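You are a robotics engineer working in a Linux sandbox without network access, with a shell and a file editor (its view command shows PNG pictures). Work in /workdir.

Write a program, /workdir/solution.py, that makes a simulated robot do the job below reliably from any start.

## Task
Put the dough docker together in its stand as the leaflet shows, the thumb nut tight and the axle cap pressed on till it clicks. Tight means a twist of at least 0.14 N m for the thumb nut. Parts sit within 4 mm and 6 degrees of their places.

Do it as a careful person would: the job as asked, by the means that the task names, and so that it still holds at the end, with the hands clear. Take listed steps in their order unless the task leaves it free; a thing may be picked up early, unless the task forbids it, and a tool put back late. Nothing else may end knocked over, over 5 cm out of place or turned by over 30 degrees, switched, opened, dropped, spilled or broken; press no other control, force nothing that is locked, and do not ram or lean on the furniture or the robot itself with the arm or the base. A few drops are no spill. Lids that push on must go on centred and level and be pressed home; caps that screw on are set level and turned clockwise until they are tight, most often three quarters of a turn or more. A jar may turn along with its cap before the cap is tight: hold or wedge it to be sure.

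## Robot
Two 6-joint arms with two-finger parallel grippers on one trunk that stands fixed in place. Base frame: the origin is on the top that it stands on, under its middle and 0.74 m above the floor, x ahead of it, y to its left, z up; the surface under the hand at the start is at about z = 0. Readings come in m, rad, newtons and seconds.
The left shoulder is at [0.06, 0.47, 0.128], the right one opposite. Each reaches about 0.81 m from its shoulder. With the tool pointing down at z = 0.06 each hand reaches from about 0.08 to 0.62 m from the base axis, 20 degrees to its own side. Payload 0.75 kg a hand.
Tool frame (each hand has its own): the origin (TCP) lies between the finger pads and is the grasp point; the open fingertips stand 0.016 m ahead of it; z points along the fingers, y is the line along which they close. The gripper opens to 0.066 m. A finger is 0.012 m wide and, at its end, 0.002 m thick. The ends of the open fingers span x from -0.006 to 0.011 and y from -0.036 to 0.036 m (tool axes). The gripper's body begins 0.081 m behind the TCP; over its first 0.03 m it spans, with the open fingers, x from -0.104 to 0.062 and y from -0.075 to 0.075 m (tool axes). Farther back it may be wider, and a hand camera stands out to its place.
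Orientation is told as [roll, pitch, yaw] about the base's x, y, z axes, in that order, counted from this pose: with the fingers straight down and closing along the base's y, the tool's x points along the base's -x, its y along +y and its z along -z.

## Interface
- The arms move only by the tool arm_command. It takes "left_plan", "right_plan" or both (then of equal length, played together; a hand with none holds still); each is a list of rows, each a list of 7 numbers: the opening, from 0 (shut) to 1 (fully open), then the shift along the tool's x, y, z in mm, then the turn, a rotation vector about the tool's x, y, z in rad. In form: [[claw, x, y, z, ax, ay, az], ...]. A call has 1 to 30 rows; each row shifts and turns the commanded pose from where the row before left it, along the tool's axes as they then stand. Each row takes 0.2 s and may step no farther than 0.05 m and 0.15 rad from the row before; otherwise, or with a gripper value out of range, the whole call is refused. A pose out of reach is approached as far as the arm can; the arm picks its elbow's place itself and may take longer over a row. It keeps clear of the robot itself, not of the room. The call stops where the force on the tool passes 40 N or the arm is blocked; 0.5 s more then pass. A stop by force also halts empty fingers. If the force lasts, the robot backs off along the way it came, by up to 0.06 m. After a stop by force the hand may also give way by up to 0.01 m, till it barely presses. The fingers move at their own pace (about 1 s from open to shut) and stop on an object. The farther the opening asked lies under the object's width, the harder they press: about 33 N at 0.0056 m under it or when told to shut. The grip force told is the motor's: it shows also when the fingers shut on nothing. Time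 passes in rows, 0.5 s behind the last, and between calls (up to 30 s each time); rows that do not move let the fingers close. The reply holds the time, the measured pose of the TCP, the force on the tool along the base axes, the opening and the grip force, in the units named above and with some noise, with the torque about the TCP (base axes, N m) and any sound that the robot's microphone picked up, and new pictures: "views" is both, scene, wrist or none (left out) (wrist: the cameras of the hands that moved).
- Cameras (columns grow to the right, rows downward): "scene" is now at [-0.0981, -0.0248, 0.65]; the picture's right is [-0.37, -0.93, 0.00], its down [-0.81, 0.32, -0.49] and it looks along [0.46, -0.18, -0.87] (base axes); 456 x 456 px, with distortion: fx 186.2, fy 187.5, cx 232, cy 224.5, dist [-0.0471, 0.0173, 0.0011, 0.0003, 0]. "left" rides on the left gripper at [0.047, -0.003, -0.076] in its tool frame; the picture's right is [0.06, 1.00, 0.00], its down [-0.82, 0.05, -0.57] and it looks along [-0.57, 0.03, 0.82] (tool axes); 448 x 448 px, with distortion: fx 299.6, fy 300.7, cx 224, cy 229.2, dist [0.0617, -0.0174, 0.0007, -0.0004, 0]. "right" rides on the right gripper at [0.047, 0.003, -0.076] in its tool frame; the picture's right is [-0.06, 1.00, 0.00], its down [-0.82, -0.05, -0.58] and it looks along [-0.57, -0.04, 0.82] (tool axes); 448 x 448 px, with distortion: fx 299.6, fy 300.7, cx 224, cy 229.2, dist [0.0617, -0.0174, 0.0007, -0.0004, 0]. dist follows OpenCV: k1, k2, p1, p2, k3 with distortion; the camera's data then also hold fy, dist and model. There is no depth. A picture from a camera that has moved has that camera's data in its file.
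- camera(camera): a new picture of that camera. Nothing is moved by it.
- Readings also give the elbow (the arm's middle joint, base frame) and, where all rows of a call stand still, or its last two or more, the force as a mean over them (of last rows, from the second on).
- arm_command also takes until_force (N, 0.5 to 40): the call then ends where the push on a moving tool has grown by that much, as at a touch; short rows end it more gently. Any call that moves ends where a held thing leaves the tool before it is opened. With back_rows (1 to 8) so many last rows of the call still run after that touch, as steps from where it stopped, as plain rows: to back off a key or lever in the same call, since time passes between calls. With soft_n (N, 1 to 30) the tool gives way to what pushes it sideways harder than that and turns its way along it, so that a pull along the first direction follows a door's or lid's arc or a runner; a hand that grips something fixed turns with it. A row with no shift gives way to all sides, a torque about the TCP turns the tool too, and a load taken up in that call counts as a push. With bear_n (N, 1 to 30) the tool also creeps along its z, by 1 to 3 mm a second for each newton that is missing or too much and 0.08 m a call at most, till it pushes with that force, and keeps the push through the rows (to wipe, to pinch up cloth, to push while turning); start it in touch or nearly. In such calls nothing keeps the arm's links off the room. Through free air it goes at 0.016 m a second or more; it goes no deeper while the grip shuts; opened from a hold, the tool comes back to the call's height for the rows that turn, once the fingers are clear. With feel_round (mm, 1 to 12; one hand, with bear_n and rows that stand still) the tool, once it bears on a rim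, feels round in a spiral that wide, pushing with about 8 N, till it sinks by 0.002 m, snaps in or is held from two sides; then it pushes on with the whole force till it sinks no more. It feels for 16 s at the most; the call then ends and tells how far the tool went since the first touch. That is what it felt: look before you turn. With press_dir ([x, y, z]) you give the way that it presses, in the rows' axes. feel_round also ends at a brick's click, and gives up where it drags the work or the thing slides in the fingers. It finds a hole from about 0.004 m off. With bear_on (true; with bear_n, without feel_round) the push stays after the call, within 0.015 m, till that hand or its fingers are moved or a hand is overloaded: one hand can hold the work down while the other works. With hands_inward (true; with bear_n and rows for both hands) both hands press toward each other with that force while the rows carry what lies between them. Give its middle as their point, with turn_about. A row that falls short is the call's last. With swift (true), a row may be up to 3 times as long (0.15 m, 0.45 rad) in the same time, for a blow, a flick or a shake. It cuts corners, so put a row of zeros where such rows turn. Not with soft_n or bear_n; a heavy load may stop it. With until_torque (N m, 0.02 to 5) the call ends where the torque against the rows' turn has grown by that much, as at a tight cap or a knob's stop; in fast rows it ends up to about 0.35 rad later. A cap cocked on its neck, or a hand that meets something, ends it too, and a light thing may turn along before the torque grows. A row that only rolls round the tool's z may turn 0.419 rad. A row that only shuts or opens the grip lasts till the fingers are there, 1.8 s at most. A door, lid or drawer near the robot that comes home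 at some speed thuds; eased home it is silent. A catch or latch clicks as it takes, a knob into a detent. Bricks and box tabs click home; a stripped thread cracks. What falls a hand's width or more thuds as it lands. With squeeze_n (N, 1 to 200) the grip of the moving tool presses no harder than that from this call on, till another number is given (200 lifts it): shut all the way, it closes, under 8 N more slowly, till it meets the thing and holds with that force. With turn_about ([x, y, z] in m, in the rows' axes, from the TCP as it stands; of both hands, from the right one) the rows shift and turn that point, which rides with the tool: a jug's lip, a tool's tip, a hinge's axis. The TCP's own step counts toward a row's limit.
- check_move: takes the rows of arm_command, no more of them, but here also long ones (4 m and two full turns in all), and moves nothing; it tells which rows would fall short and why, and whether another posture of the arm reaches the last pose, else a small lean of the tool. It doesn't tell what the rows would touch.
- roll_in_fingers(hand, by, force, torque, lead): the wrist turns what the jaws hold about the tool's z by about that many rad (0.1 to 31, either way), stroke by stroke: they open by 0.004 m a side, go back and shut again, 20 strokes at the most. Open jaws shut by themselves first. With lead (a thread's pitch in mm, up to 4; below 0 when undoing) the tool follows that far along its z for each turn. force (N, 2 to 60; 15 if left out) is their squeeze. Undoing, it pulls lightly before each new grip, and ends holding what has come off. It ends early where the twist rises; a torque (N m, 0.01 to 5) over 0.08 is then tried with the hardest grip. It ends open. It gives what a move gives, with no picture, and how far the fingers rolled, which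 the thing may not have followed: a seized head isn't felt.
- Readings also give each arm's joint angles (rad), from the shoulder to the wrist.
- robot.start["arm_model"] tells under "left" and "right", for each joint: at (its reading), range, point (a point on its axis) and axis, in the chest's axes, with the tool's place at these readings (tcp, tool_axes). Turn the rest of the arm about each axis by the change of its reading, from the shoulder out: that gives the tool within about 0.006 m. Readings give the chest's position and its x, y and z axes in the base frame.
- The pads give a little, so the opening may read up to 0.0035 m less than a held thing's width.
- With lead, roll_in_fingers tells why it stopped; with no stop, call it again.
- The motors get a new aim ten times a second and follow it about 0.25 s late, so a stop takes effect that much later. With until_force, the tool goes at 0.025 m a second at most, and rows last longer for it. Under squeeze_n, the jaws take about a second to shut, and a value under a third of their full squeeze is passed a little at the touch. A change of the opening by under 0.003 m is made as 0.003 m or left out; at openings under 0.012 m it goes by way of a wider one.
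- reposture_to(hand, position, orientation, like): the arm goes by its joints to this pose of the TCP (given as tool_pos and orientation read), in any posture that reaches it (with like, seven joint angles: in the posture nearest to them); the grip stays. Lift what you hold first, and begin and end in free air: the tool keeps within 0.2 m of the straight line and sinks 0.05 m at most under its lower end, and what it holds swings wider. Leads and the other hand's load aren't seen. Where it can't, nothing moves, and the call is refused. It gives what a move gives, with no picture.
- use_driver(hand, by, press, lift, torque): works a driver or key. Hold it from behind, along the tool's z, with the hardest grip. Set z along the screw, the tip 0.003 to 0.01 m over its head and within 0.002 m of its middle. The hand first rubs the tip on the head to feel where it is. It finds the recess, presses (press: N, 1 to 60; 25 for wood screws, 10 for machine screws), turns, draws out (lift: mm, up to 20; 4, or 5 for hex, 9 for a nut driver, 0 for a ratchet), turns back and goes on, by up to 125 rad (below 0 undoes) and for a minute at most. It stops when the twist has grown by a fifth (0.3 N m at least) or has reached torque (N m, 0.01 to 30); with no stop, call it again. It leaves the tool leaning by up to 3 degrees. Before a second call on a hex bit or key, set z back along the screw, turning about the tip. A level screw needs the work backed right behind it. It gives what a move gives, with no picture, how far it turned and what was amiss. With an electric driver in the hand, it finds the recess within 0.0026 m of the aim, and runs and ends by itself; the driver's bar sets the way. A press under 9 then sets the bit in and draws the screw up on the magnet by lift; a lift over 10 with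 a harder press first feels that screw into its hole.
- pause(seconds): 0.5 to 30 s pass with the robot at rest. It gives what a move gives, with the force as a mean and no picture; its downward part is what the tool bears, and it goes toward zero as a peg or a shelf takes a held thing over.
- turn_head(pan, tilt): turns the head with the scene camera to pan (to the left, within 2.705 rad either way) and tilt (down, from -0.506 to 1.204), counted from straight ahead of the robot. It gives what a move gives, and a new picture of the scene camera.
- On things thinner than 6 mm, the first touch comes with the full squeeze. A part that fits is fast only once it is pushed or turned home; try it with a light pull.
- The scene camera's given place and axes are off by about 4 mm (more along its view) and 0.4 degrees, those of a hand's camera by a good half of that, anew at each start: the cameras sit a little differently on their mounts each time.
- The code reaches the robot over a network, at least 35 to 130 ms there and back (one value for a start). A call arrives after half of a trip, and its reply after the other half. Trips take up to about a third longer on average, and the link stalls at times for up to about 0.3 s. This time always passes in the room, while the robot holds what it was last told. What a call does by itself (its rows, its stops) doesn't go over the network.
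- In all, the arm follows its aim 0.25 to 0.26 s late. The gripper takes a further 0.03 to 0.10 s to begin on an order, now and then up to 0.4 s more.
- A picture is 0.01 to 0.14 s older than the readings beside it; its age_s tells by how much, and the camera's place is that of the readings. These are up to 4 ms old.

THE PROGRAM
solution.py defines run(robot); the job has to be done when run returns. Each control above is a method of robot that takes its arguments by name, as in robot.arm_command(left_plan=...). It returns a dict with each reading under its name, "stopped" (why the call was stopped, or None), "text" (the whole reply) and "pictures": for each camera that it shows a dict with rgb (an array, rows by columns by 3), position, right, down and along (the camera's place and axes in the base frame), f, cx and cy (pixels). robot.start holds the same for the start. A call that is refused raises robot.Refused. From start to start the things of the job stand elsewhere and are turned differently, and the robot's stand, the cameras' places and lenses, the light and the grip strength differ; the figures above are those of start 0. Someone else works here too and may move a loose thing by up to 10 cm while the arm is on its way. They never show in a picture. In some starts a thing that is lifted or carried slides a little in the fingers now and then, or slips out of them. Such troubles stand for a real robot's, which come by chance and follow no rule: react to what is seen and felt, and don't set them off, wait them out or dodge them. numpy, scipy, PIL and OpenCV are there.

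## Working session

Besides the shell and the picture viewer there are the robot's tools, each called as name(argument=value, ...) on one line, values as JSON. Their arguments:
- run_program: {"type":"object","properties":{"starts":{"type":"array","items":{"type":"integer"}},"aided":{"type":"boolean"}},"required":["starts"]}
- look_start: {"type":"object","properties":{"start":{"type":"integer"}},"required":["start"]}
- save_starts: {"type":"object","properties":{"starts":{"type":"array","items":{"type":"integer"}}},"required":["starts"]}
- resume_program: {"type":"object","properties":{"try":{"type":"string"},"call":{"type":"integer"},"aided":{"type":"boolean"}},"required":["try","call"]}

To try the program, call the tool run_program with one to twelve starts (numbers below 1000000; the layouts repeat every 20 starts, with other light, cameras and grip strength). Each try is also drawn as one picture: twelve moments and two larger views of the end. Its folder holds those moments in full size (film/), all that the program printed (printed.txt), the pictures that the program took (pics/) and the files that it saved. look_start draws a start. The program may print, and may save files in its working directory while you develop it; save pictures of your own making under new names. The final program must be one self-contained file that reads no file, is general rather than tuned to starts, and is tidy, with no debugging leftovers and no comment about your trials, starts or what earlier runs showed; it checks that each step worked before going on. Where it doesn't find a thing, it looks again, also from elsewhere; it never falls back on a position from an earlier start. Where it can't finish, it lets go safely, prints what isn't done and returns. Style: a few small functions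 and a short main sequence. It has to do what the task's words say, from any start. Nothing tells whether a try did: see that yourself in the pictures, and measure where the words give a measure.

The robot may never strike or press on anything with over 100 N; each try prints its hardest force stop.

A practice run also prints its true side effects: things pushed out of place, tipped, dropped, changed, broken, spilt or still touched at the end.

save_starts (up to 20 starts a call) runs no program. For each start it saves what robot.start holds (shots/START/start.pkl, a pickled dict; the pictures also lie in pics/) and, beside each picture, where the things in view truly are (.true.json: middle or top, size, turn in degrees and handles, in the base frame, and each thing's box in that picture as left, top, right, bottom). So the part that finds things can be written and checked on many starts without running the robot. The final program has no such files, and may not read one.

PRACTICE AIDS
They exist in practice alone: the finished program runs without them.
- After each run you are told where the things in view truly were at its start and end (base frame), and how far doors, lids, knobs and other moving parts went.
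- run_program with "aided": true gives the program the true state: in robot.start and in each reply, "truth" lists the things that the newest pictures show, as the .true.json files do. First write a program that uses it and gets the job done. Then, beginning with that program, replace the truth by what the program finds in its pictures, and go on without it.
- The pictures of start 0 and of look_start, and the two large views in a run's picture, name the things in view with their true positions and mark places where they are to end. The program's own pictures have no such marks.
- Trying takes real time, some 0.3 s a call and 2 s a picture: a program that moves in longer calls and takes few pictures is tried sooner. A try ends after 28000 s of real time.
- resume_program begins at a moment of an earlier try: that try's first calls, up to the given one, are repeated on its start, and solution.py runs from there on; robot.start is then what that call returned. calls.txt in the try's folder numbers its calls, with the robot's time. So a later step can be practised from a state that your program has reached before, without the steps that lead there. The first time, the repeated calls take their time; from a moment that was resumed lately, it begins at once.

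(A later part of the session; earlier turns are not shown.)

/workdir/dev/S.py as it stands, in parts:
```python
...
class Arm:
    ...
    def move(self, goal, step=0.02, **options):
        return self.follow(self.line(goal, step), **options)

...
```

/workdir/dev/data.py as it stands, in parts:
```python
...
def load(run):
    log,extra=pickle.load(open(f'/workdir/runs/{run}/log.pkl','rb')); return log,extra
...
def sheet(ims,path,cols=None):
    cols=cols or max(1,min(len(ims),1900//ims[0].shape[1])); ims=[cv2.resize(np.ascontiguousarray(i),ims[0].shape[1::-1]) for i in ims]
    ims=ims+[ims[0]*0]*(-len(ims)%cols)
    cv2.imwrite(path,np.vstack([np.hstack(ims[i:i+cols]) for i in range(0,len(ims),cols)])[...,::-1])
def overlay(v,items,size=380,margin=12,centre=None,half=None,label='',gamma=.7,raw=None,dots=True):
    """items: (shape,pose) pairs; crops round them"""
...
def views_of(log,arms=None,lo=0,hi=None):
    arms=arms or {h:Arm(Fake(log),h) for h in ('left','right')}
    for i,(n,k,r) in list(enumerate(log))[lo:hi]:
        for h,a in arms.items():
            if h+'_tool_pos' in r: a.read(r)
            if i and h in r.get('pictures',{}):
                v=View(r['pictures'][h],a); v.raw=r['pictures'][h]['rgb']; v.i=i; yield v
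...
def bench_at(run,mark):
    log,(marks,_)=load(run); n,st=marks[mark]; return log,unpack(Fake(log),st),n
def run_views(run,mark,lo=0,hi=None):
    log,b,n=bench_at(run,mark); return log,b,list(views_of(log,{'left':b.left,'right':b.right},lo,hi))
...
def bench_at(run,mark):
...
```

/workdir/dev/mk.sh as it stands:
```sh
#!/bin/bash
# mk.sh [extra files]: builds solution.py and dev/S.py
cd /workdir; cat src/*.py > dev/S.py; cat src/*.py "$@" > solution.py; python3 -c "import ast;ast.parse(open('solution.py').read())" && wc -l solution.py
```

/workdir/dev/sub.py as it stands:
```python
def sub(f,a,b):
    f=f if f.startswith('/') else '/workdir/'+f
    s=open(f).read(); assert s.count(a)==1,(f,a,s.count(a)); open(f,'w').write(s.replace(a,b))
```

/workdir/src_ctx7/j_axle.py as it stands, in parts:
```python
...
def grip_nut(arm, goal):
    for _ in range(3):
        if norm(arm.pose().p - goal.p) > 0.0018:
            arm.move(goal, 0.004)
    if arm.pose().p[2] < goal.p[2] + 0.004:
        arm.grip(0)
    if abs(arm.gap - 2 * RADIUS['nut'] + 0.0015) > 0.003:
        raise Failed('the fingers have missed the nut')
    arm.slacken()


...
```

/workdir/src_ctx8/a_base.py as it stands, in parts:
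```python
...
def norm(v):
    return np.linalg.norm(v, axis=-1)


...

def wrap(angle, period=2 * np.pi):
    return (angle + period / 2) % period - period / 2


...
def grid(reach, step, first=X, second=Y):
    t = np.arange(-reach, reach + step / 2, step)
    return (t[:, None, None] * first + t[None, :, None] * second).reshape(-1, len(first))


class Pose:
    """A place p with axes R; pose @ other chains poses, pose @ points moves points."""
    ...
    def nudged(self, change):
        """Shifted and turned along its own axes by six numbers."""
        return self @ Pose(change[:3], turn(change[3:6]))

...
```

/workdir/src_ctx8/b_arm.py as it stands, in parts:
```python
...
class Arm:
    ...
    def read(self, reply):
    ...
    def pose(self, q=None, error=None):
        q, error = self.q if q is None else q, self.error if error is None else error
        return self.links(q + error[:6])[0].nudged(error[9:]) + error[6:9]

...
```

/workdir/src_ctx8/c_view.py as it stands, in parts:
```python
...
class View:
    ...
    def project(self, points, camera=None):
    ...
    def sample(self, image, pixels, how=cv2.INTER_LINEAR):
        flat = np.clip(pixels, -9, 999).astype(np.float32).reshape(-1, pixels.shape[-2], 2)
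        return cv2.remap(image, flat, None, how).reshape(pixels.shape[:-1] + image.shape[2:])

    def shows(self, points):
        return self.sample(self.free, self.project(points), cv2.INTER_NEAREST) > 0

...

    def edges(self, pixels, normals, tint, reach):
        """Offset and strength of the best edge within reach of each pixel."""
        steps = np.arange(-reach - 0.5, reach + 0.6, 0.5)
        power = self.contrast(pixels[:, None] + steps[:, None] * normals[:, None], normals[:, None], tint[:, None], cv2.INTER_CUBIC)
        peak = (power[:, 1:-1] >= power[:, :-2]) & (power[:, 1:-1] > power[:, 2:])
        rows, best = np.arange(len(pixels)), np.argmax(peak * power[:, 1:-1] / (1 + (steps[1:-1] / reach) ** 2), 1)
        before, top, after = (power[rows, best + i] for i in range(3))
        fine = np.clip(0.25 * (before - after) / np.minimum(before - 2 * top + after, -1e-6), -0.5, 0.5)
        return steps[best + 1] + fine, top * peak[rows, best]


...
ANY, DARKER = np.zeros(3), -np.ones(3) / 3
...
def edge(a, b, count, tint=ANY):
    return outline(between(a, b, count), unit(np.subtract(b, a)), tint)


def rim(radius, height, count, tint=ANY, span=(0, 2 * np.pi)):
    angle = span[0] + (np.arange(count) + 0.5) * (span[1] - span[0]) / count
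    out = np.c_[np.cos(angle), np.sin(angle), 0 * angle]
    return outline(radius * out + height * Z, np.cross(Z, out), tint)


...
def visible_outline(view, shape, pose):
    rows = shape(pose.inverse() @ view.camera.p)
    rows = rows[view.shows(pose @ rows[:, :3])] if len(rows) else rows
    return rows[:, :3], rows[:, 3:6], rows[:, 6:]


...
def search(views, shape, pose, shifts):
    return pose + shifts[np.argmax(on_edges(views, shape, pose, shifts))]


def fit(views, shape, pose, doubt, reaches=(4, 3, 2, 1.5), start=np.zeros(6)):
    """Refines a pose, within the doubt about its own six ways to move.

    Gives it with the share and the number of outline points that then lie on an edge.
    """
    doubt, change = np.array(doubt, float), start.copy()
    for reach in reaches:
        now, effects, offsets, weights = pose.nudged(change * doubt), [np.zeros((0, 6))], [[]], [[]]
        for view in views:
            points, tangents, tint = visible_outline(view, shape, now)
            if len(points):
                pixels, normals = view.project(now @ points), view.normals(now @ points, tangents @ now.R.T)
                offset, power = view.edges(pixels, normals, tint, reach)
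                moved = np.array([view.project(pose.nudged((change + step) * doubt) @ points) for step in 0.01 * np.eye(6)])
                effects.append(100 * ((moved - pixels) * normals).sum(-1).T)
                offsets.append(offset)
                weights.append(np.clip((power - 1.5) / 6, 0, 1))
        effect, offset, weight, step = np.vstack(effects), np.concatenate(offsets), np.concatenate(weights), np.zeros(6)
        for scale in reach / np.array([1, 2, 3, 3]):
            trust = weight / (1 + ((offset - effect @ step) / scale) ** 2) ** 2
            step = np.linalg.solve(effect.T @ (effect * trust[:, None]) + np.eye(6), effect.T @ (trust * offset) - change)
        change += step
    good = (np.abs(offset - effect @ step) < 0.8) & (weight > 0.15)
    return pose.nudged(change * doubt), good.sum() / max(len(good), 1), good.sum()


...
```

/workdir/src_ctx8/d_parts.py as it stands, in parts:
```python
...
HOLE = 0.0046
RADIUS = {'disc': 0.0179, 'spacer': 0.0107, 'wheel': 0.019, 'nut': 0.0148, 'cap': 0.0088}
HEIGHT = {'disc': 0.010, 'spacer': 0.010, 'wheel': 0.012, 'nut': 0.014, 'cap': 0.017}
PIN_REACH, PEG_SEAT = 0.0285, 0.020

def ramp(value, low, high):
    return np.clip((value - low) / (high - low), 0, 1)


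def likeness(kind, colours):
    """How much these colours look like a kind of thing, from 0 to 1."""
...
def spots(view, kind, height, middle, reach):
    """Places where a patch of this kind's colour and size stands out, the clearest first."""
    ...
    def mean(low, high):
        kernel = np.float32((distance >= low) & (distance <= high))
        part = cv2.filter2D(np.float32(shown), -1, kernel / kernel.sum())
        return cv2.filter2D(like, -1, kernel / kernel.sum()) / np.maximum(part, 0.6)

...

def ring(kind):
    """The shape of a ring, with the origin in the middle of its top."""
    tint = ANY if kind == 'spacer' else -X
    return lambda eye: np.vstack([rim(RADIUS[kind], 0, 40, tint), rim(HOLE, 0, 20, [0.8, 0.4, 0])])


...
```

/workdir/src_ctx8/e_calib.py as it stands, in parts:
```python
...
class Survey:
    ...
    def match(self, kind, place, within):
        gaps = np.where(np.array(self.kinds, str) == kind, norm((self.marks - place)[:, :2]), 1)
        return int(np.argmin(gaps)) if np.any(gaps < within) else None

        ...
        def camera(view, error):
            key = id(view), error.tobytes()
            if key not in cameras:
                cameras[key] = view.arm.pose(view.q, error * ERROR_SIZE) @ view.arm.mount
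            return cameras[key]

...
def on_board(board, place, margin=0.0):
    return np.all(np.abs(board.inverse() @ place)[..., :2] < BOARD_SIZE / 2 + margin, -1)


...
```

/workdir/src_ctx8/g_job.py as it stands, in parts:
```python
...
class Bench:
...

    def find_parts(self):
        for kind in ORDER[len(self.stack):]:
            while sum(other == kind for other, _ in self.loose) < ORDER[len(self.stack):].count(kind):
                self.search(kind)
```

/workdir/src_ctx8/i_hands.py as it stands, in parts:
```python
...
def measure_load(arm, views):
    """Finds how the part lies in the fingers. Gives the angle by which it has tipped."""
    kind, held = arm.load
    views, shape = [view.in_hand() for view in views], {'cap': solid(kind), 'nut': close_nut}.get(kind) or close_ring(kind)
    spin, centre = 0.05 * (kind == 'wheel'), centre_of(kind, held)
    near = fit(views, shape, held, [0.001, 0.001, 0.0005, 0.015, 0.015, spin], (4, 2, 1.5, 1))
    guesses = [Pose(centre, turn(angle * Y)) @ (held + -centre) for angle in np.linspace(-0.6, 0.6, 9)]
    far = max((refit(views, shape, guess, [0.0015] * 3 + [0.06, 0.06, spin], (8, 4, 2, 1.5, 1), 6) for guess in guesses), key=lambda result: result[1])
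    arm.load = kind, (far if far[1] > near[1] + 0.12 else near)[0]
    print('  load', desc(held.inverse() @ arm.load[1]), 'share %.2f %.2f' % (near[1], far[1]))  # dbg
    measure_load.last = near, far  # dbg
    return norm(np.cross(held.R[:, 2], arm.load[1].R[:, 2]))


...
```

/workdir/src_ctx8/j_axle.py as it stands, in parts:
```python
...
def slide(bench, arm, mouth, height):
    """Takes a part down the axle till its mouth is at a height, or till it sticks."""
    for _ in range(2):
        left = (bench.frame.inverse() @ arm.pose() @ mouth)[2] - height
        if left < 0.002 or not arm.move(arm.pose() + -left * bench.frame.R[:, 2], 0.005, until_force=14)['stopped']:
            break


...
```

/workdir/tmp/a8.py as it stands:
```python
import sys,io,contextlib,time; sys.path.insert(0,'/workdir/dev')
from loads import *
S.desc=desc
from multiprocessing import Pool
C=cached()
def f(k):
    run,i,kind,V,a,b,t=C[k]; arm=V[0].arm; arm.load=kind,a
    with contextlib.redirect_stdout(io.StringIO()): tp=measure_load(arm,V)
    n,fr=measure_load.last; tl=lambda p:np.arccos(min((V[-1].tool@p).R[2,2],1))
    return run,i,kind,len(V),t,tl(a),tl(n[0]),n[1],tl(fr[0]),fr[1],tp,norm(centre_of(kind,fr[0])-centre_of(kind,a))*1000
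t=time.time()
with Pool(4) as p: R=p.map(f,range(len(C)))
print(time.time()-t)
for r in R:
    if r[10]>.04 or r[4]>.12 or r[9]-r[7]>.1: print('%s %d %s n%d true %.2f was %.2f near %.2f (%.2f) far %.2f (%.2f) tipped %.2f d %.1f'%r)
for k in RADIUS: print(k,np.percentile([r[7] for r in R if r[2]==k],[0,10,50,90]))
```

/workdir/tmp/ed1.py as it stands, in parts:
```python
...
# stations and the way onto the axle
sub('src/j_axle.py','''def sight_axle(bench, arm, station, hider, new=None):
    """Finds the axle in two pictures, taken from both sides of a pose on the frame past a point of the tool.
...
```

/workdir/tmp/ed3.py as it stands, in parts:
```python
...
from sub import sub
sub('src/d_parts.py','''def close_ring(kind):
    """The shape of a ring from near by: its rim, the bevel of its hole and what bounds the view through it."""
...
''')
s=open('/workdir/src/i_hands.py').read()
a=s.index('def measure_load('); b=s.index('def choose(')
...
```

```bash
cd /workdir && cat > tmp/b1.py <<'E'
import sys; sys.path.insert(0,'/workdir/dev')
from data import *
for run in ['028_start100','028_start101','028_start104','028_start105','028_start112','027_start90','027_start83']:
    log,b,n=bench_at(run,'frame'); m=load(run)[1][0]['ring1'][0]
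    print(run)
    for i in range(m-12,m):
        nm,k,r=log[i]
        for a in b.arms:
            if a.name+'_plan' in k:
                a.read(r); print(i,a.name,len(k[a.name+'_plan']),'claw %.2f'%k[a.name+'_plan'][0][0],{x:y for x,y in k.items() if 'plan' not in x},(a.pose().p*1000).round(1),r.get('heard'),(r['stopped'] or '')[:40])
E
python3 tmp/b1.py; grep -n -B3 -A3 thud runs/028_start104/printed.txt | cut -c1-150; grep -h "dropped\|side effect" -i runs/028_start10[045]/*.txt | head
```

```text
028_start100
142 right 5 claw 0.00 {} [230.6 -61.1 212.2] None 
143 right 4 claw 0.00 {} [228.9 -59.8 211.1] None 
144 right 4 claw 0.00 {} [228.6 -60.1 207.4] None 
145 right 6 claw 0.00 {} [226.7 -59.6 198. ] None 
146 right 1 claw 0.00 {'views': 'wrist'} [226.7 -59.7 197.7] None 
147 right 16 claw 0.00 {'until_force': 14} [227.8 -60.  132. ] None 
148 right 2 claw 0.72 {} [227.7 -59.8 131.6] thud 
149 right 14 claw 0.72 {} [231.  -72.5 234.9] None 
150 right 2 claw 0.76 {} [231.7 -72.4 237.2] None 
151 right 4 claw 0.76 {} [239.7 -92.7 238.2] None 
152 right 1 claw 0.76 {'views': 'wrist'} [239.7 -92.9 238. ] None 
153 right 8 claw 0.76 {} [214.  -13.4 237. ] None 
028_start101
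136 right 5 claw 0.00 {} [183.  -11.5 216.1] None 
137 right 4 claw 0.00 {} [182.3 -10.5 212.7] None 
138 right 4 claw 0.00 {} [181.  -10.5 212.3] None 
139 right 6 claw 0.00 {} [178.9 -11.6 200.7] None 
140 right 1 claw 0.00 {'views': 'wrist'} [178.9 -11.6 200.4] None 
141 right 16 claw 0.00 {'until_force': 14} [177.9 -10.9 135.7] None 
142 right 2 claw 0.72 {} [177.9 -11.1 135. ] None 
143 right 13 claw 0.72 {} [186.2 -22.8 236.4] None 
144 right 2 claw 0.76 {} [185.9 -23.3 236.8] None 
145 right 4 claw 0.76 {} [190.8 -41.7 241. ] None 
146 right 1 claw 0.76 {'views': 'wrist'} [190.9 -42.1 241.1] None 
147 right 8 claw 0.76 {} [167.   35.6 242.8] None 
028_start104
130 right 4 claw 0.00 {} [222.5 -65.7 211.6] None 
131 right 4 claw 0.00 {} [221.  -64.5 209.7] None 
132 right 5 claw 0.00 {} [220.7 -63.5 201.8] None 
133 right 1 claw 0.00 {'views': 'wrist'} [220.6 -63.5 201.7] None 
134 right 16 claw 0.00 {'until_force': 14} [220.  -61.5 178.8] None stopped in row 9 (right hand): the force
135 right 12 claw 0.00 {'until_force': 14} [219.7 -62.6 175.5] None stopped in row 4 (right hand): the force
136 right 2 claw 0.72 {} [218.5 -64.  177.3] thud 
137 right 9 claw 0.72 {} [223.2 -74.5 234.5] None 
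138 right 2 claw 0.76 {} [223.3 -75.  236.5] None 
139 right 4 claw 0.76 {} [232.5 -95.8 238.3] None 
140 right 1 claw 0.76 {'views': 'wrist'} [232.5 -96.2 238.4] None 
141 right 8 claw 0.76 {} [206.9 -18.  240. ] None 
028_start105
141 right 5 claw 0.00 {} [179.4  -9.2 214.9] None 
142 right 4 claw 0.00 {} [178.7  -9.  209.9] None 
143 right 4 claw 0.00 {} [176.9  -8.1 208. ] None 
144 right 6 claw 0.00 {} [176.5  -8.5 199.7] None 
145 right 1 claw 0.00 {'views': 'wrist'} [176.4  -8.5 199.5] None 
146 right 16 claw 0.00 {'until_force': 14} [177.7  -7.2 134.4] None 
147 right 2 claw 0.72 {} [177.4  -7.5 134.4] thud 
148 right 13 claw 0.72 {} [186.8 -14.9 237.3] None 
149 right 2 claw 0.76 {} [186.8 -14.9 237.6] None 
150 right 4 claw 0.76 {} [205.2 -28.1 242.6] None 
151 right 1 claw 0.76 {'views': 'wrist'} [205.2 -28.2 243. ] None 
152 right 8 claw 0.76 {} [139.8  21.5 235.6] None 
028_start112
251 right 5 claw 0.00 {} [215.  -13.1 216.7] None 
252 right 4 claw 0.00 {} [215.9 -12.4 214.6] None 
253 right 4 claw 0.00 {} [216.2 -12.1 214.2] None 
254 right 6 claw 0.00 {} [216.  -13.2 203.2] None 
255 right 1 claw 0.00 {'views': 'wrist'} [216.  -13.2 202.9] None 
256 right 16 claw 0.00 {'until_force': 14} [216.7 -11.9 135. ] None 
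257 right 2 claw 0.72 {} [216.5 -12.1 134.5] None 
258 right 14 claw 0.72 {} [220.  -25.1 238.7] None 
259 right 2 claw 0.76 {} [220.1 -25.3 239.1] None 
260 right 4 claw 0.76 {} [226.1 -43.8 243. ] None 
261 right 1 claw 0.76 {'views': 'wrist'} [226.1 -44.  242.9] None 
262 right 8 claw 0.76 {} [202.7  34.3 242.6] None 
027_start90
124 right 5 claw 0.00 {} [187.5 -12.3 220.3] None 
125 right 5 claw 0.00 {} [183.8 -12.6 213.5] None 
126 right 4 claw 0.00 {} [183.6 -11.  212.4] None 
127 right 4 claw 0.00 {} [182.1 -10.4 209.5] None 
128 right 6 claw 0.00 {} [181.9  -9.8 204.3] None 
129 right 14 claw 0.00 {} [181.3  -9.7 131.2] None 
130 right 2 claw 0.72 {} [181.1 -10.2 131.2] None 
131 right 11 claw 0.72 {} [179.9 -11.9 238.9] None 
132 right 2 claw 0.76 {} [180.  -12.4 238.9] None 
133 right 5 claw 0.76 {} [214.1 -29.4 242.2] None 
134 right 1 claw 0.76 {'views': 'wrist'} [214.3 -29.3 242.2] None 
135 right 8 claw 0.76 {} [143.2  19.9 241.1] None 
027_start83
127 right 5 claw 0.00 {} [226.9 -62.3 219.9] None 
128 right 5 claw 0.00 {} [227.1 -61.7 215.9] None 
129 right 4 claw 0.00 {} [229.6 -62.5 212.6] None 
130 right 4 claw 0.00 {} [229.9 -62.  211.5] None 
131 right 6 claw 0.00 {} [228.6 -61.3 197. ] None 
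132 right 13 claw 0.00 {} [227.6 -61.7 136.5] None 
133 right 2 claw 0.72 {} [227.6 -61.7 136.5] None 
134 right 11 claw 0.72 {} [227.3 -61.7 237. ] None 
135 right 2 claw 0.76 {} [227.2 -61.6 237.3] None 
136 right 5 claw 0.76 {} [256.2 -83.  241.4] None 
137 right 1 claw 0.76 {'views': 'wrist'} [256.2 -83.  241.5] None 
138 right 8 claw 0.76 {} [191.1 -33.2 239.8] None 
24-  before [-0.5  0.6  1.2] inside 6.7 tipped 0.00
25-  [134] stopped: stopped in row 9 (right hand): the force on the tool changed by as much as was asked; the commanded 
26-  [135] stopped: stopped in row 4 (right hand): the force on the tool changed by as much as was asked; the commanded 
27:  [136] heard: thud
28-  tip [-3.  -0.4 -0.3] 0.6
29-  on axle disc [-0.3 -0.6  0.8] share 0.82 colour 0.88 under 0.00
30-mark ring1 142 t=316
```

```bash
cd /workdir && cat > tmp/b2.py <<'E'
import re,glob,numpy as np
R=[]
for f in sorted(glob.glob('/workdir/runs/02[567]_start*/printed.txt')):
    kind=None
    for l in open(f):
        m=re.match(r' pick (\w+)',l)
        if m: kind=m.group(1)
        m=re.match(r'  before \[(.*?)\] inside (\S+)',l)
        if m: R.append((kind,*map(float,m.group(1).split()),float(m.group(2))))
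A=np.array([r[1:] for r in R]); e=np.hypot(A[:,0],A[:,1]); miss=A[:,3]<4.5; K=np.array([r[0] for r in R])
for lo,hi in ((0,.5),(.5,.8),(.8,1.1),(1.1,1.5),(1.5,9)):
    s=(e>=lo)&(e<hi); print(lo,hi,s.sum(),miss[s].sum(),[k for k in K[s&miss]])
print(np.percentile(A[:,2],[0,5,50,95,100]))
for r in R:
    if r[4]<4.5: print(r)
E
python3 tmp/b2.py
```

```text
0 0.5 124 1 [np.str_('nut')]
0.5 0.8 116 4 [np.str_('wheel'), np.str_('wheel'), np.str_('wheel'), np.str_('wheel')]
0.8 1.1 56 5 [np.str_('wheel'), np.str_('wheel'), np.str_('spacer'), np.str_('nut'), np.str_('wheel')]
1.1 1.5 35 5 [np.str_('wheel'), np.str_('wheel'), np.str_('wheel'), np.str_('spacer'), np.str_('nut')]
1.5 9 5 0 []
[-1.3    0.075  1.8    3.4    5.2  ]
('wheel', -0.6, 0.1, 3.6, 1.0)
('wheel', -0.9, 0.5, 0.2, 4.0)
('wheel', -0.3, 0.6, 2.8, 3.4)
('wheel', -0.8, -0.2, 2.2, 3.7)
('spacer', -0.6, 0.6, 2.4, -0.7)
('wheel', 1.0, 0.9, 2.7, 0.8)
('nut', -0.6, 0.6, 1.4, 1.6)
('wheel', -0.8, 0.2, 0.1, 4.3)
('nut', -0.3, -0.0, 2.3, 1.5)
('wheel', 0.1, 1.1, 1.4, 0.7)
('wheel', 0.2, 0.5, 2.3, 0.6)
('wheel', -0.3, 0.4, 0.9, 3.7)
('wheel', -0.9, -0.9, 3.0, 0.9)
('spacer', -1.3, 0.5, 1.6, 0.4)
('nut', -1.1, 0.7, 4.4, 1.6)
```

```bash
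cd /workdir && python3 - <<'E'
import sys; sys.path.insert(0,'dev')
from sub import sub
sub('src/i_hands.py',"(far if far[1] > near[1] + 0.12 else near)[0]","(far if far[1] > max(near[1] + 0.12, 0.42) else near)[0]")
sub('src/j_axle.py',"""    for _ in range(2):
        left = (bench""","""    for _ in range(3):
        left = (bench""")
E
dev/mk.sh
cat > tmp/b3.py <<'E'
import sys; sys.path.insert(0,'/workdir/dev')
from data import *
log,b,V=run_views('028_start112','survey',0,40)
W=[p for k,p in b.loose if k=='wheel']
print(len(V),[ (v.i,v.arm.name) for v in V])
ims=[]
for v in [v for v in V if v.arm.name=='left'][:6]:
    for p in W[:2]:
        if v.shows(p.p[None])[0]:
            r=fit([v],ring('wheel'),Pose(p.p),[.005]*3+[0]*3,(3,2,1.5))
            ims.append(overlay(v,[(ring('wheel'),r[0])],300,margin=25,label='%d %.2f %d'%(v.i,r[1],r[2]),gamma=1))
sheet(ims,'tmp/o.png',6)
E
python3 tmp/b3.py
```

```text
1835 solution.py
15 [(5, 'left'), (7, 'left'), (9, 'left'), (12, 'left'), (14, 'left'), (17, 'left'), (19, 'left'), (21, 'left'), (23, 'left'), (25, 'left'), (29, 'left'), (31, 'left'), (33, 'left'), (35, 'left'), (38, 'left')]
```

View /workdir/tmp/o.png

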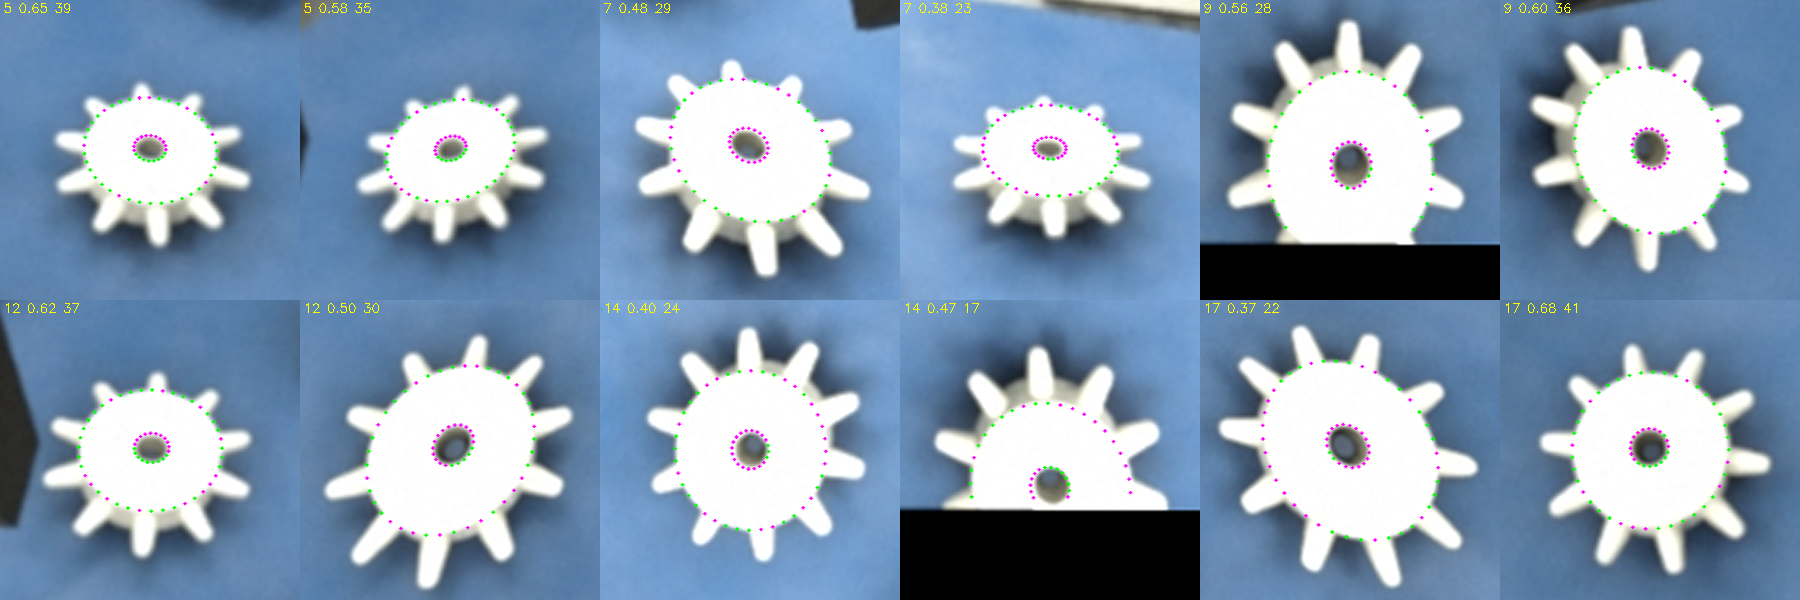

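```bash
cd /workdir && cat > tmp/b4.py <<'E'
import sys; sys.path.insert(0,'/workdir/dev')
from data import *
from multiprocessing import Pool
def ring2(kind,glare):
    tint = ANY if kind == 'spacer' else -X
    return lambda eye: np.vstack([rim(RADIUS[kind]+glare, 0, 40, tint), rim(HOLE-glare, 0, 20, [0.8, 0.4, 0])])
def f(run):
    try:
        log,b,n=bench_at(run,'survey'); V=list(views_of(log,{'left':b.left,'right':b.right},0,n+1))[-18:]
        _,b2,_=bench_at(run,'find_parts')
    except Exception as e: return run+' '+repr(e)
    out=[]
    for kind in ('wheel','disc','spacer'):
      W=np.array([p.p for k,p in b2.loose if k==kind]); T=[];F=[]
      for v in V:
        for spot in spots(v,kind,PEG_SEAT+HEIGHT[kind],b.board.p,.34)[:8]:
            if norm(spot-v.camera.p)>.42 or not on_board(b.board,spot,.02): continue
            pose=search([v],ring(kind),Pose(spot),grid(0.009,0.0008))
            rs=[fit([v],ring2(kind,g),pose,[.005]*3+[0]*3,(3,2,1.5)) for g in (0,.0003,.0006)]
            row=[]
            for p,s,c in rs:
                pl=v.camera.p+(p.p-v.camera.p)*(W[0,2]-v.camera.p[2])/(p.p[2]-v.camera.p[2])
                row+= [s,c,norm(W-pl).min()*1000]
            (T if min(row[2::3])<3 else F).append(row)
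      T=np.array(T).reshape(-1,9);F=np.array(F).reshape(-1,9)
      ok=lambda A,j:(A[:,3*j]>.6)&(A[:,3*j+1]>30)
      out.append('%s n%d ok %s any %d share %s err %s | false n%d %d %d'%(kind,len(T),[int(ok(T,j).sum()) for j in range(3)],(ok(T,0)|ok(T,2)).sum(),np.median(T[:,0::3],0).round(2),np.median(T[:,2::3],0).round(2),len(F),ok(F,0).sum(),(ok(F,0)|ok(F,2)).sum()))
    return run+'\n  '+'\n  '.join(out)
runs=['028_start112','028_start100','028_start101','028_start104','028_start105','027_start83','027_start88','027_start89','027_start90','027_start94']
with Pool(2) as p:
    for r in p.imap(f,runs): print(r)
E
time python3 tmp/b4.py
```

```text
028_start112
  wheel n33 ok [12, 28, 29] any 29 share [0.58 0.78 0.82] err [0.95 0.76 0.82] | false n70 0 0
  disc n16 ok [16, 16, 16] any 16 share [1.   1.   0.92] err [0.24 0.25 0.24] | false n0 0 0
  spacer n29 ok [27, 26, 21] any 27 share [0.87 0.83 0.73] err [0.52 0.62 0.69] | false n35 3 3
028_start100
  wheel n31 ok [28, 29, 28] any 29 share [0.82 0.87 0.83] err [0.19 0.25 0.29] | false n78 0 0
  disc n15 ok [15, 15, 15] any 15 share [1.   1.   0.87] err [0.15 0.16 0.22] | false n0 0 0
  spacer n27 ok [26, 26, 21] any 26 share [0.85 0.82 0.7 ] err [0.34 0.35 0.42] | false n37 0 0
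028_start101
  wheel n30 ok [27, 27, 24] any 27 share [0.93 0.92 0.83] err [0.25 0.21 0.34] | false n66 0 0
  disc n16 ok [16, 16, 16] any 16 share [1.  1.  0.8] err [0.29 0.32 0.32] | false n0 0 0
  spacer n29 ok [27, 25, 20] any 28 share [0.87 0.8  0.68] err [0.29 0.39 0.46] | false n41 0 0
028_start104
  wheel n30 ok [28, 28, 24] any 28 share [0.92 0.9  0.8 ] err [0.33 0.37 0.4 ] | false n70 0 0
  disc n15 ok [15, 15, 15] any 15 share [1.   1.   0.92] err [0.15 0.16 0.17] | false n0 0 0
  spacer n29 ok [28, 26, 22] any 28 share [0.87 0.82 0.68] err [0.33 0.38 0.51] | false n41 1 1
028_start105
  wheel n32 ok [30, 30, 30] any 30 share [0.93 0.9  0.85] err [0.18 0.2  0.23] | false n67 0 0
  disc n16 ok [16, 16, 16] any 16 share [1.   1.   0.83] err [0.25 0.26 0.3 ] | false n1 0 0
  spacer n29 ok [27, 26, 18] any 27 share [0.88 0.78 0.67] err [0.34 0.36 0.46] | false n31 0 0
027_start83
  wheel n31 ok [26, 25, 25] any 26 share [0.9  0.9  0.87] err [0.21 0.24 0.32] | false n69 0 0
  disc n16 ok [16, 16, 16] any 16 share [1. 1. 1.] err [0.21 0.24 0.22] | false n0 0 0
  spacer n26 ok [25, 24, 19] any 25 share [0.83 0.77 0.68] err [0.37 0.43 0.5 ] | false n51 2 2
027_start88
  wheel n32 ok [27, 27, 27] any 27 share [0.87 0.87 0.85] err [0.26 0.27 0.31] | false n54 0 0
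  disc n16 ok [16, 16, 16] any 16 share [1.   1.   0.91] err [0.27 0.26 0.27] | false n1 0 0
  spacer n28 ok [27, 27, 20] any 27 share [0.86 0.8  0.68] err [0.28 0.37 0.52] | false n49 1 1
027_start89
  wheel n30 ok [29, 29, 25] any 29 share [0.93 0.91 0.88] err [0.26 0.26 0.3 ] | false n61 0 0
  disc n16 ok [16, 16, 16] any 16 share [1.   1.   0.98] err [0.15 0.16 0.16] | false n0 0 0
  spacer n27 ok [25, 24, 18] any 25 share [0.85 0.8  0.68] err [0.23 0.33 0.42] | false n40 2 2
027_start90
  wheel n34 ok [27, 32, 31] any 31 share [0.8  0.9  0.87] err [0.6  0.54 0.47] | false n65 0 0
  disc n16 ok [16, 16, 16] any 16 share [1.  1.  0.9] err [0.2  0.23 0.24] | false n0 0 0
  spacer n26 ok [25, 25, 19] any 25 share [0.87 0.8  0.7 ] err [0.31 0.41 0.5 ] | false n36 0 0
027_start94
  wheel n32 ok [26, 26, 26] any 26 share [0.92 0.91 0.86] err [0.53 0.46 0.47] | false n67 0 0
  disc n16 ok [16, 16, 16] any 16 share [1.   1.   0.95] err [0.22 0.21 0.24] | false n0 0 0
  spacer n25 ok [25, 24, 18] any 25 share [0.85 0.78 0.7 ] err [0.36 0.38 0.44] | false n39 1 1
real	0m22.671s
user	0m43.256s
sys	0m1.256s
```

```bash
cd /workdir && python3 - <<'E'
import sys; sys.path.insert(0,'dev')
from sub import sub
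sub('src/d_parts.py','''def ring(kind):
    """The shape of a ring, with the origin in the middle of its top."""
    tint = ANY if kind == 'spacer' else -X
    return lambda eye: np.vstack([rim(RADIUS[kind], 0, 40, tint), rim(HOLE, 0, 20, [0.8, 0.4, 0])])''','''def ring(kind):
    """The shape of a ring, with the origin in the middle of its top."""
    tint = ANY if kind == 'spacer' else -X
    return lambda eye: np.vstack([rim(RADIUS[kind], 0, 40, tint), rim(HOLE, 0, 20, [0.8, 0.4, 0])])''')
E
cat > tmp/b5.py <<'E'
import sys; sys.path.insert(0,'/workdir/dev')
from data import *
import os
from multiprocessing import Pool
def f(run):
    try: log,_=load(run)
    except Exception as e: return None
    o={}
    for n,k,r in log[1:60]:
        for h,p in r.get('pictures',{}).items():
            im=np.float32(p['rgb']); m=likeness('board',im)>.9
            if m.mean()>.15 and h!='scene':
                g=cv2.cvtColor(np.uint8(im),cv2.COLOR_RGB2GRAY).astype(np.float32)
                o.setdefault(h,[]).append((np.median(im[m][:,2]),(im.min(-1)>250).mean()*100,np.std((g-cv2.GaussianBlur(g,(0,0),1.5))[cv2.erode(np.uint8(m),np.ones((15,15)))>0])))
    return run,{h:np.median(v,0) for h,v in o.items()}
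runs=sorted(os.path.basename(d) for d in glob.glob('/workdir/runs/02[5-8]_start*'))
with Pool(2) as p:
    R=[r for r in p.imap(f,runs) if r]
A=sorted((v[0],v[1],v[2],r,h) for r,o in R for h,v in o.items())
for a in A[:6]+A[-10:]: print('%.0f sat %.1f%% noise %.1f %s %s'%a)
print(np.percentile([a[0] for a in A],[10,25,50,75,90]),len(A))
E
time python3 tmp/b5.py
```

```text
104 sat 0.0% noise 1.7 027_start87 right
115 sat 0.0% noise 1.5 027_start88 right
115 sat 0.0% noise 2.3 027_start89 right
116 sat 0.0% noise 1.7 027_start88 left
117 sat 0.0% noise 1.5 027_start83 right
117 sat 0.0% noise 2.0 025_start43 right
153 sat 0.0% noise 1.9 028_start100 left
153 sat 0.2% noise 2.8 026_start61 right
153 sat 1.5% noise 2.0 027_start84 right
155 sat 0.6% noise 1.9 026_start69 right
159 sat 0.0% noise 1.3 026_start70 right
164 sat 3.0% noise 1.8 026_start66 left
166 sat 4.2% noise 1.9 027_start90 left
177 sat 5.5% noise 1.7 028_start112 left
178 sat 5.5% noise 2.6 025_start56 left
190 sat 6.2% noise 2.0 026_start69 left
[118.   127.75 137.25 146.75 153.6 ] 68
real	0m7.565s
user	0m11.698s
sys	0m2.457s
```

```bash
cd /workdir && python3 - <<'E'
import sys; sys.path.insert(0,'dev')
from sub import sub
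sub('src/c_view.py','''    def edges(self, pixels, normals, tint, reach):''','''    def glare(self, pixels, normals):
        """The way in which an overexposed white spreads across a line: 1 toward its right-hand side, -1 or 0."""
        before, after = ramp(self.sample(self.image, np.array([pixels - 3 * normals, pixels + 3 * normals])).min(-1), 235, 250)
        return before - after

    def edges(self, pixels, normals, tint, reach):''')
sub('src/c_view.py','''    """Refines a pose, within the doubt about its own six ways to move.

    Gives it with the share and the number of outline points that then lie on an edge.
    """
    doubt, change = np.array(doubt, float), start.copy()
    for reach in reaches:
        now, effects, offsets, weights = pose.nudged(change * doubt), [np.zeros((0, 6))], [[]], [[]]
        for view in views:
            points, tangents, tint = visible_outline(view, shape, now)
            if len(points):
                pixels, normals = view.project(now @ points), view.normals(now @ points, tangents @ now.R.T)
                offset, power = view.edges(pixels, normals, tint, reach)
                moved = np.array([view.project(pose.nudged((change + step) * doubt) @ points) for step in 0.01 * np.eye(6)])
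                effects.append(100 * ((moved - pixels) * normals).sum(-1).T)
                offsets.append(offset)
                weights.append(np.clip((power - 1.5) / 6, 0, 1))
        effect, offset, weight, step = np.vstack(effects), np.concatenate(offsets), np.concatenate(weights), np.zeros(6)
        for scale in reach / np.array([1, 2, 3, 3]):
            trust = weight / (1 + ((offset - effect @ step) / scale) ** 2) ** 2
            step = np.linalg.solve(effect.T @ (effect * trust[:, None]) + np.eye(6), effect.T @ (trust * offset) - change)
''','''    """Refines a pose, within the doubt about its own six ways to move. A seventh unknown is how far glare spreads.

    Gives the pose with the share and the number of outline points that then lie on an edge.
    """
    doubt, change = np.r_[doubt, 0], np.r_[start, 0]
    for reach in reaches:
        now, effects, offsets, weights = pose.nudged(change * doubt), [np.zeros((0, 7))], [[]], [[]]
        for view in views:
            points, tangents, tint = visible_outline(view, shape, now)
            if len(points):
                pixels, normals = view.project(now @ points), view.normals(now @ points, tangents @ now.R.T)
                glare = 0.3 * view.glare(pixels, normals)
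                offset, power = view.edges(pixels + change[6] * glare[:, None] * normals, normals, tint, reach)
                moved = np.array([view.project(pose.nudged((change + step) * doubt) @ points) for step in 0.01 * np.eye(6, 7)])
                effects.append(np.c_[100 * ((moved - pixels) * normals).sum(-1).T, glare])
                offsets.append(offset)
                weights.append(np.clip((power - 1.5) / 6, 0, 1))
        effect, offset, weight, step = np.vstack(effects), np.concatenate(offsets), np.concatenate(weights), np.zeros(7)
        for scale in reach / np.array([1, 2, 3, 3]):
            trust = weight / (1 + ((offset - effect @ step) / scale) ** 2) ** 2
            step = np.linalg.solve(effect.T @ (effect * trust[:, None]) + np.eye(7), effect.T @ (trust * offset) - change)
''')
sub('src/d_parts.py','''def ramp(value, low, high):
    return np.clip((value - low) / (high - low), 0, 1)


''','')
sub('src/a_base.py','''def wrap(angle''','''def ramp(value, low, high):
    return np.clip((value - low) / (high - low), 0, 1)


def wrap(angle''')
E
cp dev/S.py tmp/S_old.py; dev/mk.sh
cat > tmp/b6.py <<'E'
import sys; sys.path.insert(0,'/workdir/dev'); sys.path.insert(0,'/workdir/tmp')
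from data import *
import S_old
from multiprocessing import Pool
def f(run):
    log,b,n=bench_at(run,'survey'); V=list(views_of(log,{'left':b.left,'right':b.right},0,n+1))[-18:]
    _,b2,_=bench_at(run,'find_parts')
    out=[]
    for kind in ('wheel',):
      W=np.array([p.p for k,p in b2.loose if k==kind]); T=[];F=[]
      for v in V:
        for spot in spots(v,kind,PEG_SEAT+HEIGHT[kind],b.board.p,.34)[:8]:
            if norm(spot-v.camera.p)>.42 or not on_board(b.board,spot,.02): continue
            pose=search([v],ring(kind),Pose(spot),grid(0.009,0.0008))
            rs=[ff([v],ring(kind),pose,[.005]*3+[0]*3,(3,2,1.5)) for ff in (S_old.fit,fit)]
            row=[]
            for p,s,c in rs:
                pl=v.camera.p+(p.p-v.camera.p)*(W[0,2]-v.camera.p[2])/(p.p[2]-v.camera.p[2])
                row+= [s,c,norm(W-pl).min()*1000]
            (T if min(row[2::3])<3 else F).append(row)
      T=np.array(T).reshape(-1,6);F=np.array(F).reshape(-1,6)
      ok=lambda A,j:(A[:,3*j]>.6)&(A[:,3*j+1]>30)
      out.append('%s n%d ok %s share %s err %s | false n%d %d %d'%(kind,len(T),[int(ok(T,j).sum()) for j in range(2)],np.median(T[:,0::3],0).round(2),np.median(T[:,2::3],0).round(2),len(F),ok(F,0).sum(),ok(F,1).sum()))
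    return run+'  '+'\n  '.join(out)
S_old.Pose=Pose
runs=['028_start112','026_start69','025_start56','027_start90','026_start66','028_start100','028_start101','027_start87']
with Pool(2) as p:
    for r in p.imap(f,runs): print(r)
E
time python3 tmp/b6.py
```

```text
1841 solution.py
028_start112  wheel n33 ok [12, 27] share [0.58 0.78] err [0.95 0.84] | false n70 0 0
026_start69  wheel n31 ok [23, 29] share [0.87 0.88] err [0.4  0.38] | false n71 0 0
025_start56  wheel n31 ok [24, 28] share [0.74 0.88] err [0.27 0.28] | false n62 0 0
027_start90  wheel n34 ok [27, 32] share [0.8 0.9] err [0.6  0.53] | false n65 0 0
026_start66  wheel n31 ok [28, 28] share [0.85 0.88] err [0.4  0.36] | false n65 0 0
028_start100  wheel n31 ok [28, 28] share [0.82 0.83] err [0.19 0.19] | false n78 0 0
028_start101  wheel n30 ok [27, 27] share [0.93 0.93] err [0.25 0.25] | false n66 0 0
027_start87  wheel n30 ok [29, 29] share [0.92 0.92] err [0.54 0.54] | false n54 0 0
real	0m13.252s
user	0m22.880s
sys	0m1.616s
```

```bash
cd /workdir && time python3 tmp/a8.py | cut -c1-130; cat dev/aim.py
```

```text
46.73188757896423
028_start105 274 wheel n1 true 0.50 was 0.05 near 0.05 (0.25) far 0.43 (0.49) tipped 0.42 d 2.0
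028_start105 279 wheel n2 true 0.57 was 0.05 near 0.04 (0.26) far 0.55 (0.60) tipped 0.50 d 3.3
028_start105 286 wheel n1 true 0.57 was 0.06 near 0.06 (0.29) far 0.51 (0.57) tipped 0.49 d 2.6
028_start112 359 wheel n1 true 0.20 was 0.03 near 0.03 (0.31) far 0.20 (0.51) tipped 0.22 d 0.8
028_start112 369 wheel n2 true 0.26 was 0.02 near 0.02 (0.29) far 0.24 (0.56) tipped 0.24 d 0.4
028_start112 376 wheel n1 true 0.26 was 0.03 near 0.02 (0.30) far 0.19 (0.46) tipped 0.19 d 0.5
028_start104 133 disc n1 true 0.20 was 0.02 near 0.02 (0.50) far 0.18 (0.70) tipped 0.16 d 0.3
028_start104 376 spacer n1 true 0.05 was 0.02 near 0.02 (0.70) far 0.20 (0.81) tipped 0.00 d 0.9
028_start101 360 wheel n1 true 0.04 was 0.01 near 0.01 (0.51) far 0.02 (0.62) tipped 0.00 d 1.0
028_start100 320 spacer n1 true 0.05 was 0.05 near 0.05 (0.22) far 0.16 (0.35) tipped 0.00 d 1.2
028_start100 608 nut n1 true 0.03 was 0.01 near 0.01 (0.72) far 0.02 (0.89) tipped 0.01 d 1.1
disc [0.5    0.7528 0.875  0.9444]
spacer [0.2206 0.7313 0.9104 0.9793]
wheel [0.2451 0.4713 0.6005 0.7409]
nut [0.7164 0.8012 0.9231 0.9784]
cap [0.7273 0.7477 1.     1.    ]
FAULTS['use'] = False
_sight = sight_axle
AIM = dict(last=None)
def sight_axle(bench, arm, station, hider, new=None):
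    views = _sight(bench, arm, station, hider, new)
    if arm.load and AIM['last'] != len(bench.stack):
        AIM['last'] = len(bench.stack)
        a, r = FAULTS['rng'].uniform(0, 7), FAULTS['rng'].uniform(.0012, .003)
        bench.frame = bench.frame + r * np.array([np.cos(a), np.sin(a), 0]); print('  AIM %.1f %.0f' % (r * 1000, np.degrees(a)))
    return views
_measure = measure_load
def measure_load(arm, views):
    before = arm.load[1]; r = _measure(arm, views)
    name = {'wheel': 'pin wheel', 'disc': 'end disc', 'nut': 'thumb nut', 'cap': 'axle cap'}.get(arm.load[0], 'spacer')
    for t in arm.reply.get('truth', []):
        if t['name'] == name and .19 < t['centre'][2] < .2045 + .003 * (name == 'axle cap') and len(views) == 1:
            print('  TRUE', len(arm.robot.log) - 1, t['centre'], 'tilt %.2f' % ((np.diff(t['foot_top_z'])[0] - HEIGHT[arm.load[0]]) / 2 / (PIN_REACH if name == 'pin wheel' else RADIUS[arm.load[0]])))
    arm.reply.setdefault('loads', []).append((arm.name, arm.load[0], flat(before), flat(arm.load[1])))
    return r
real	0m48.516s
user	1m32.767s
sys	0m1.170s
```

```bash
cd /workdir && dev/mk.sh dev/log.py dev/full.py dev/aim.py
```

```text
1948 solution.py
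```

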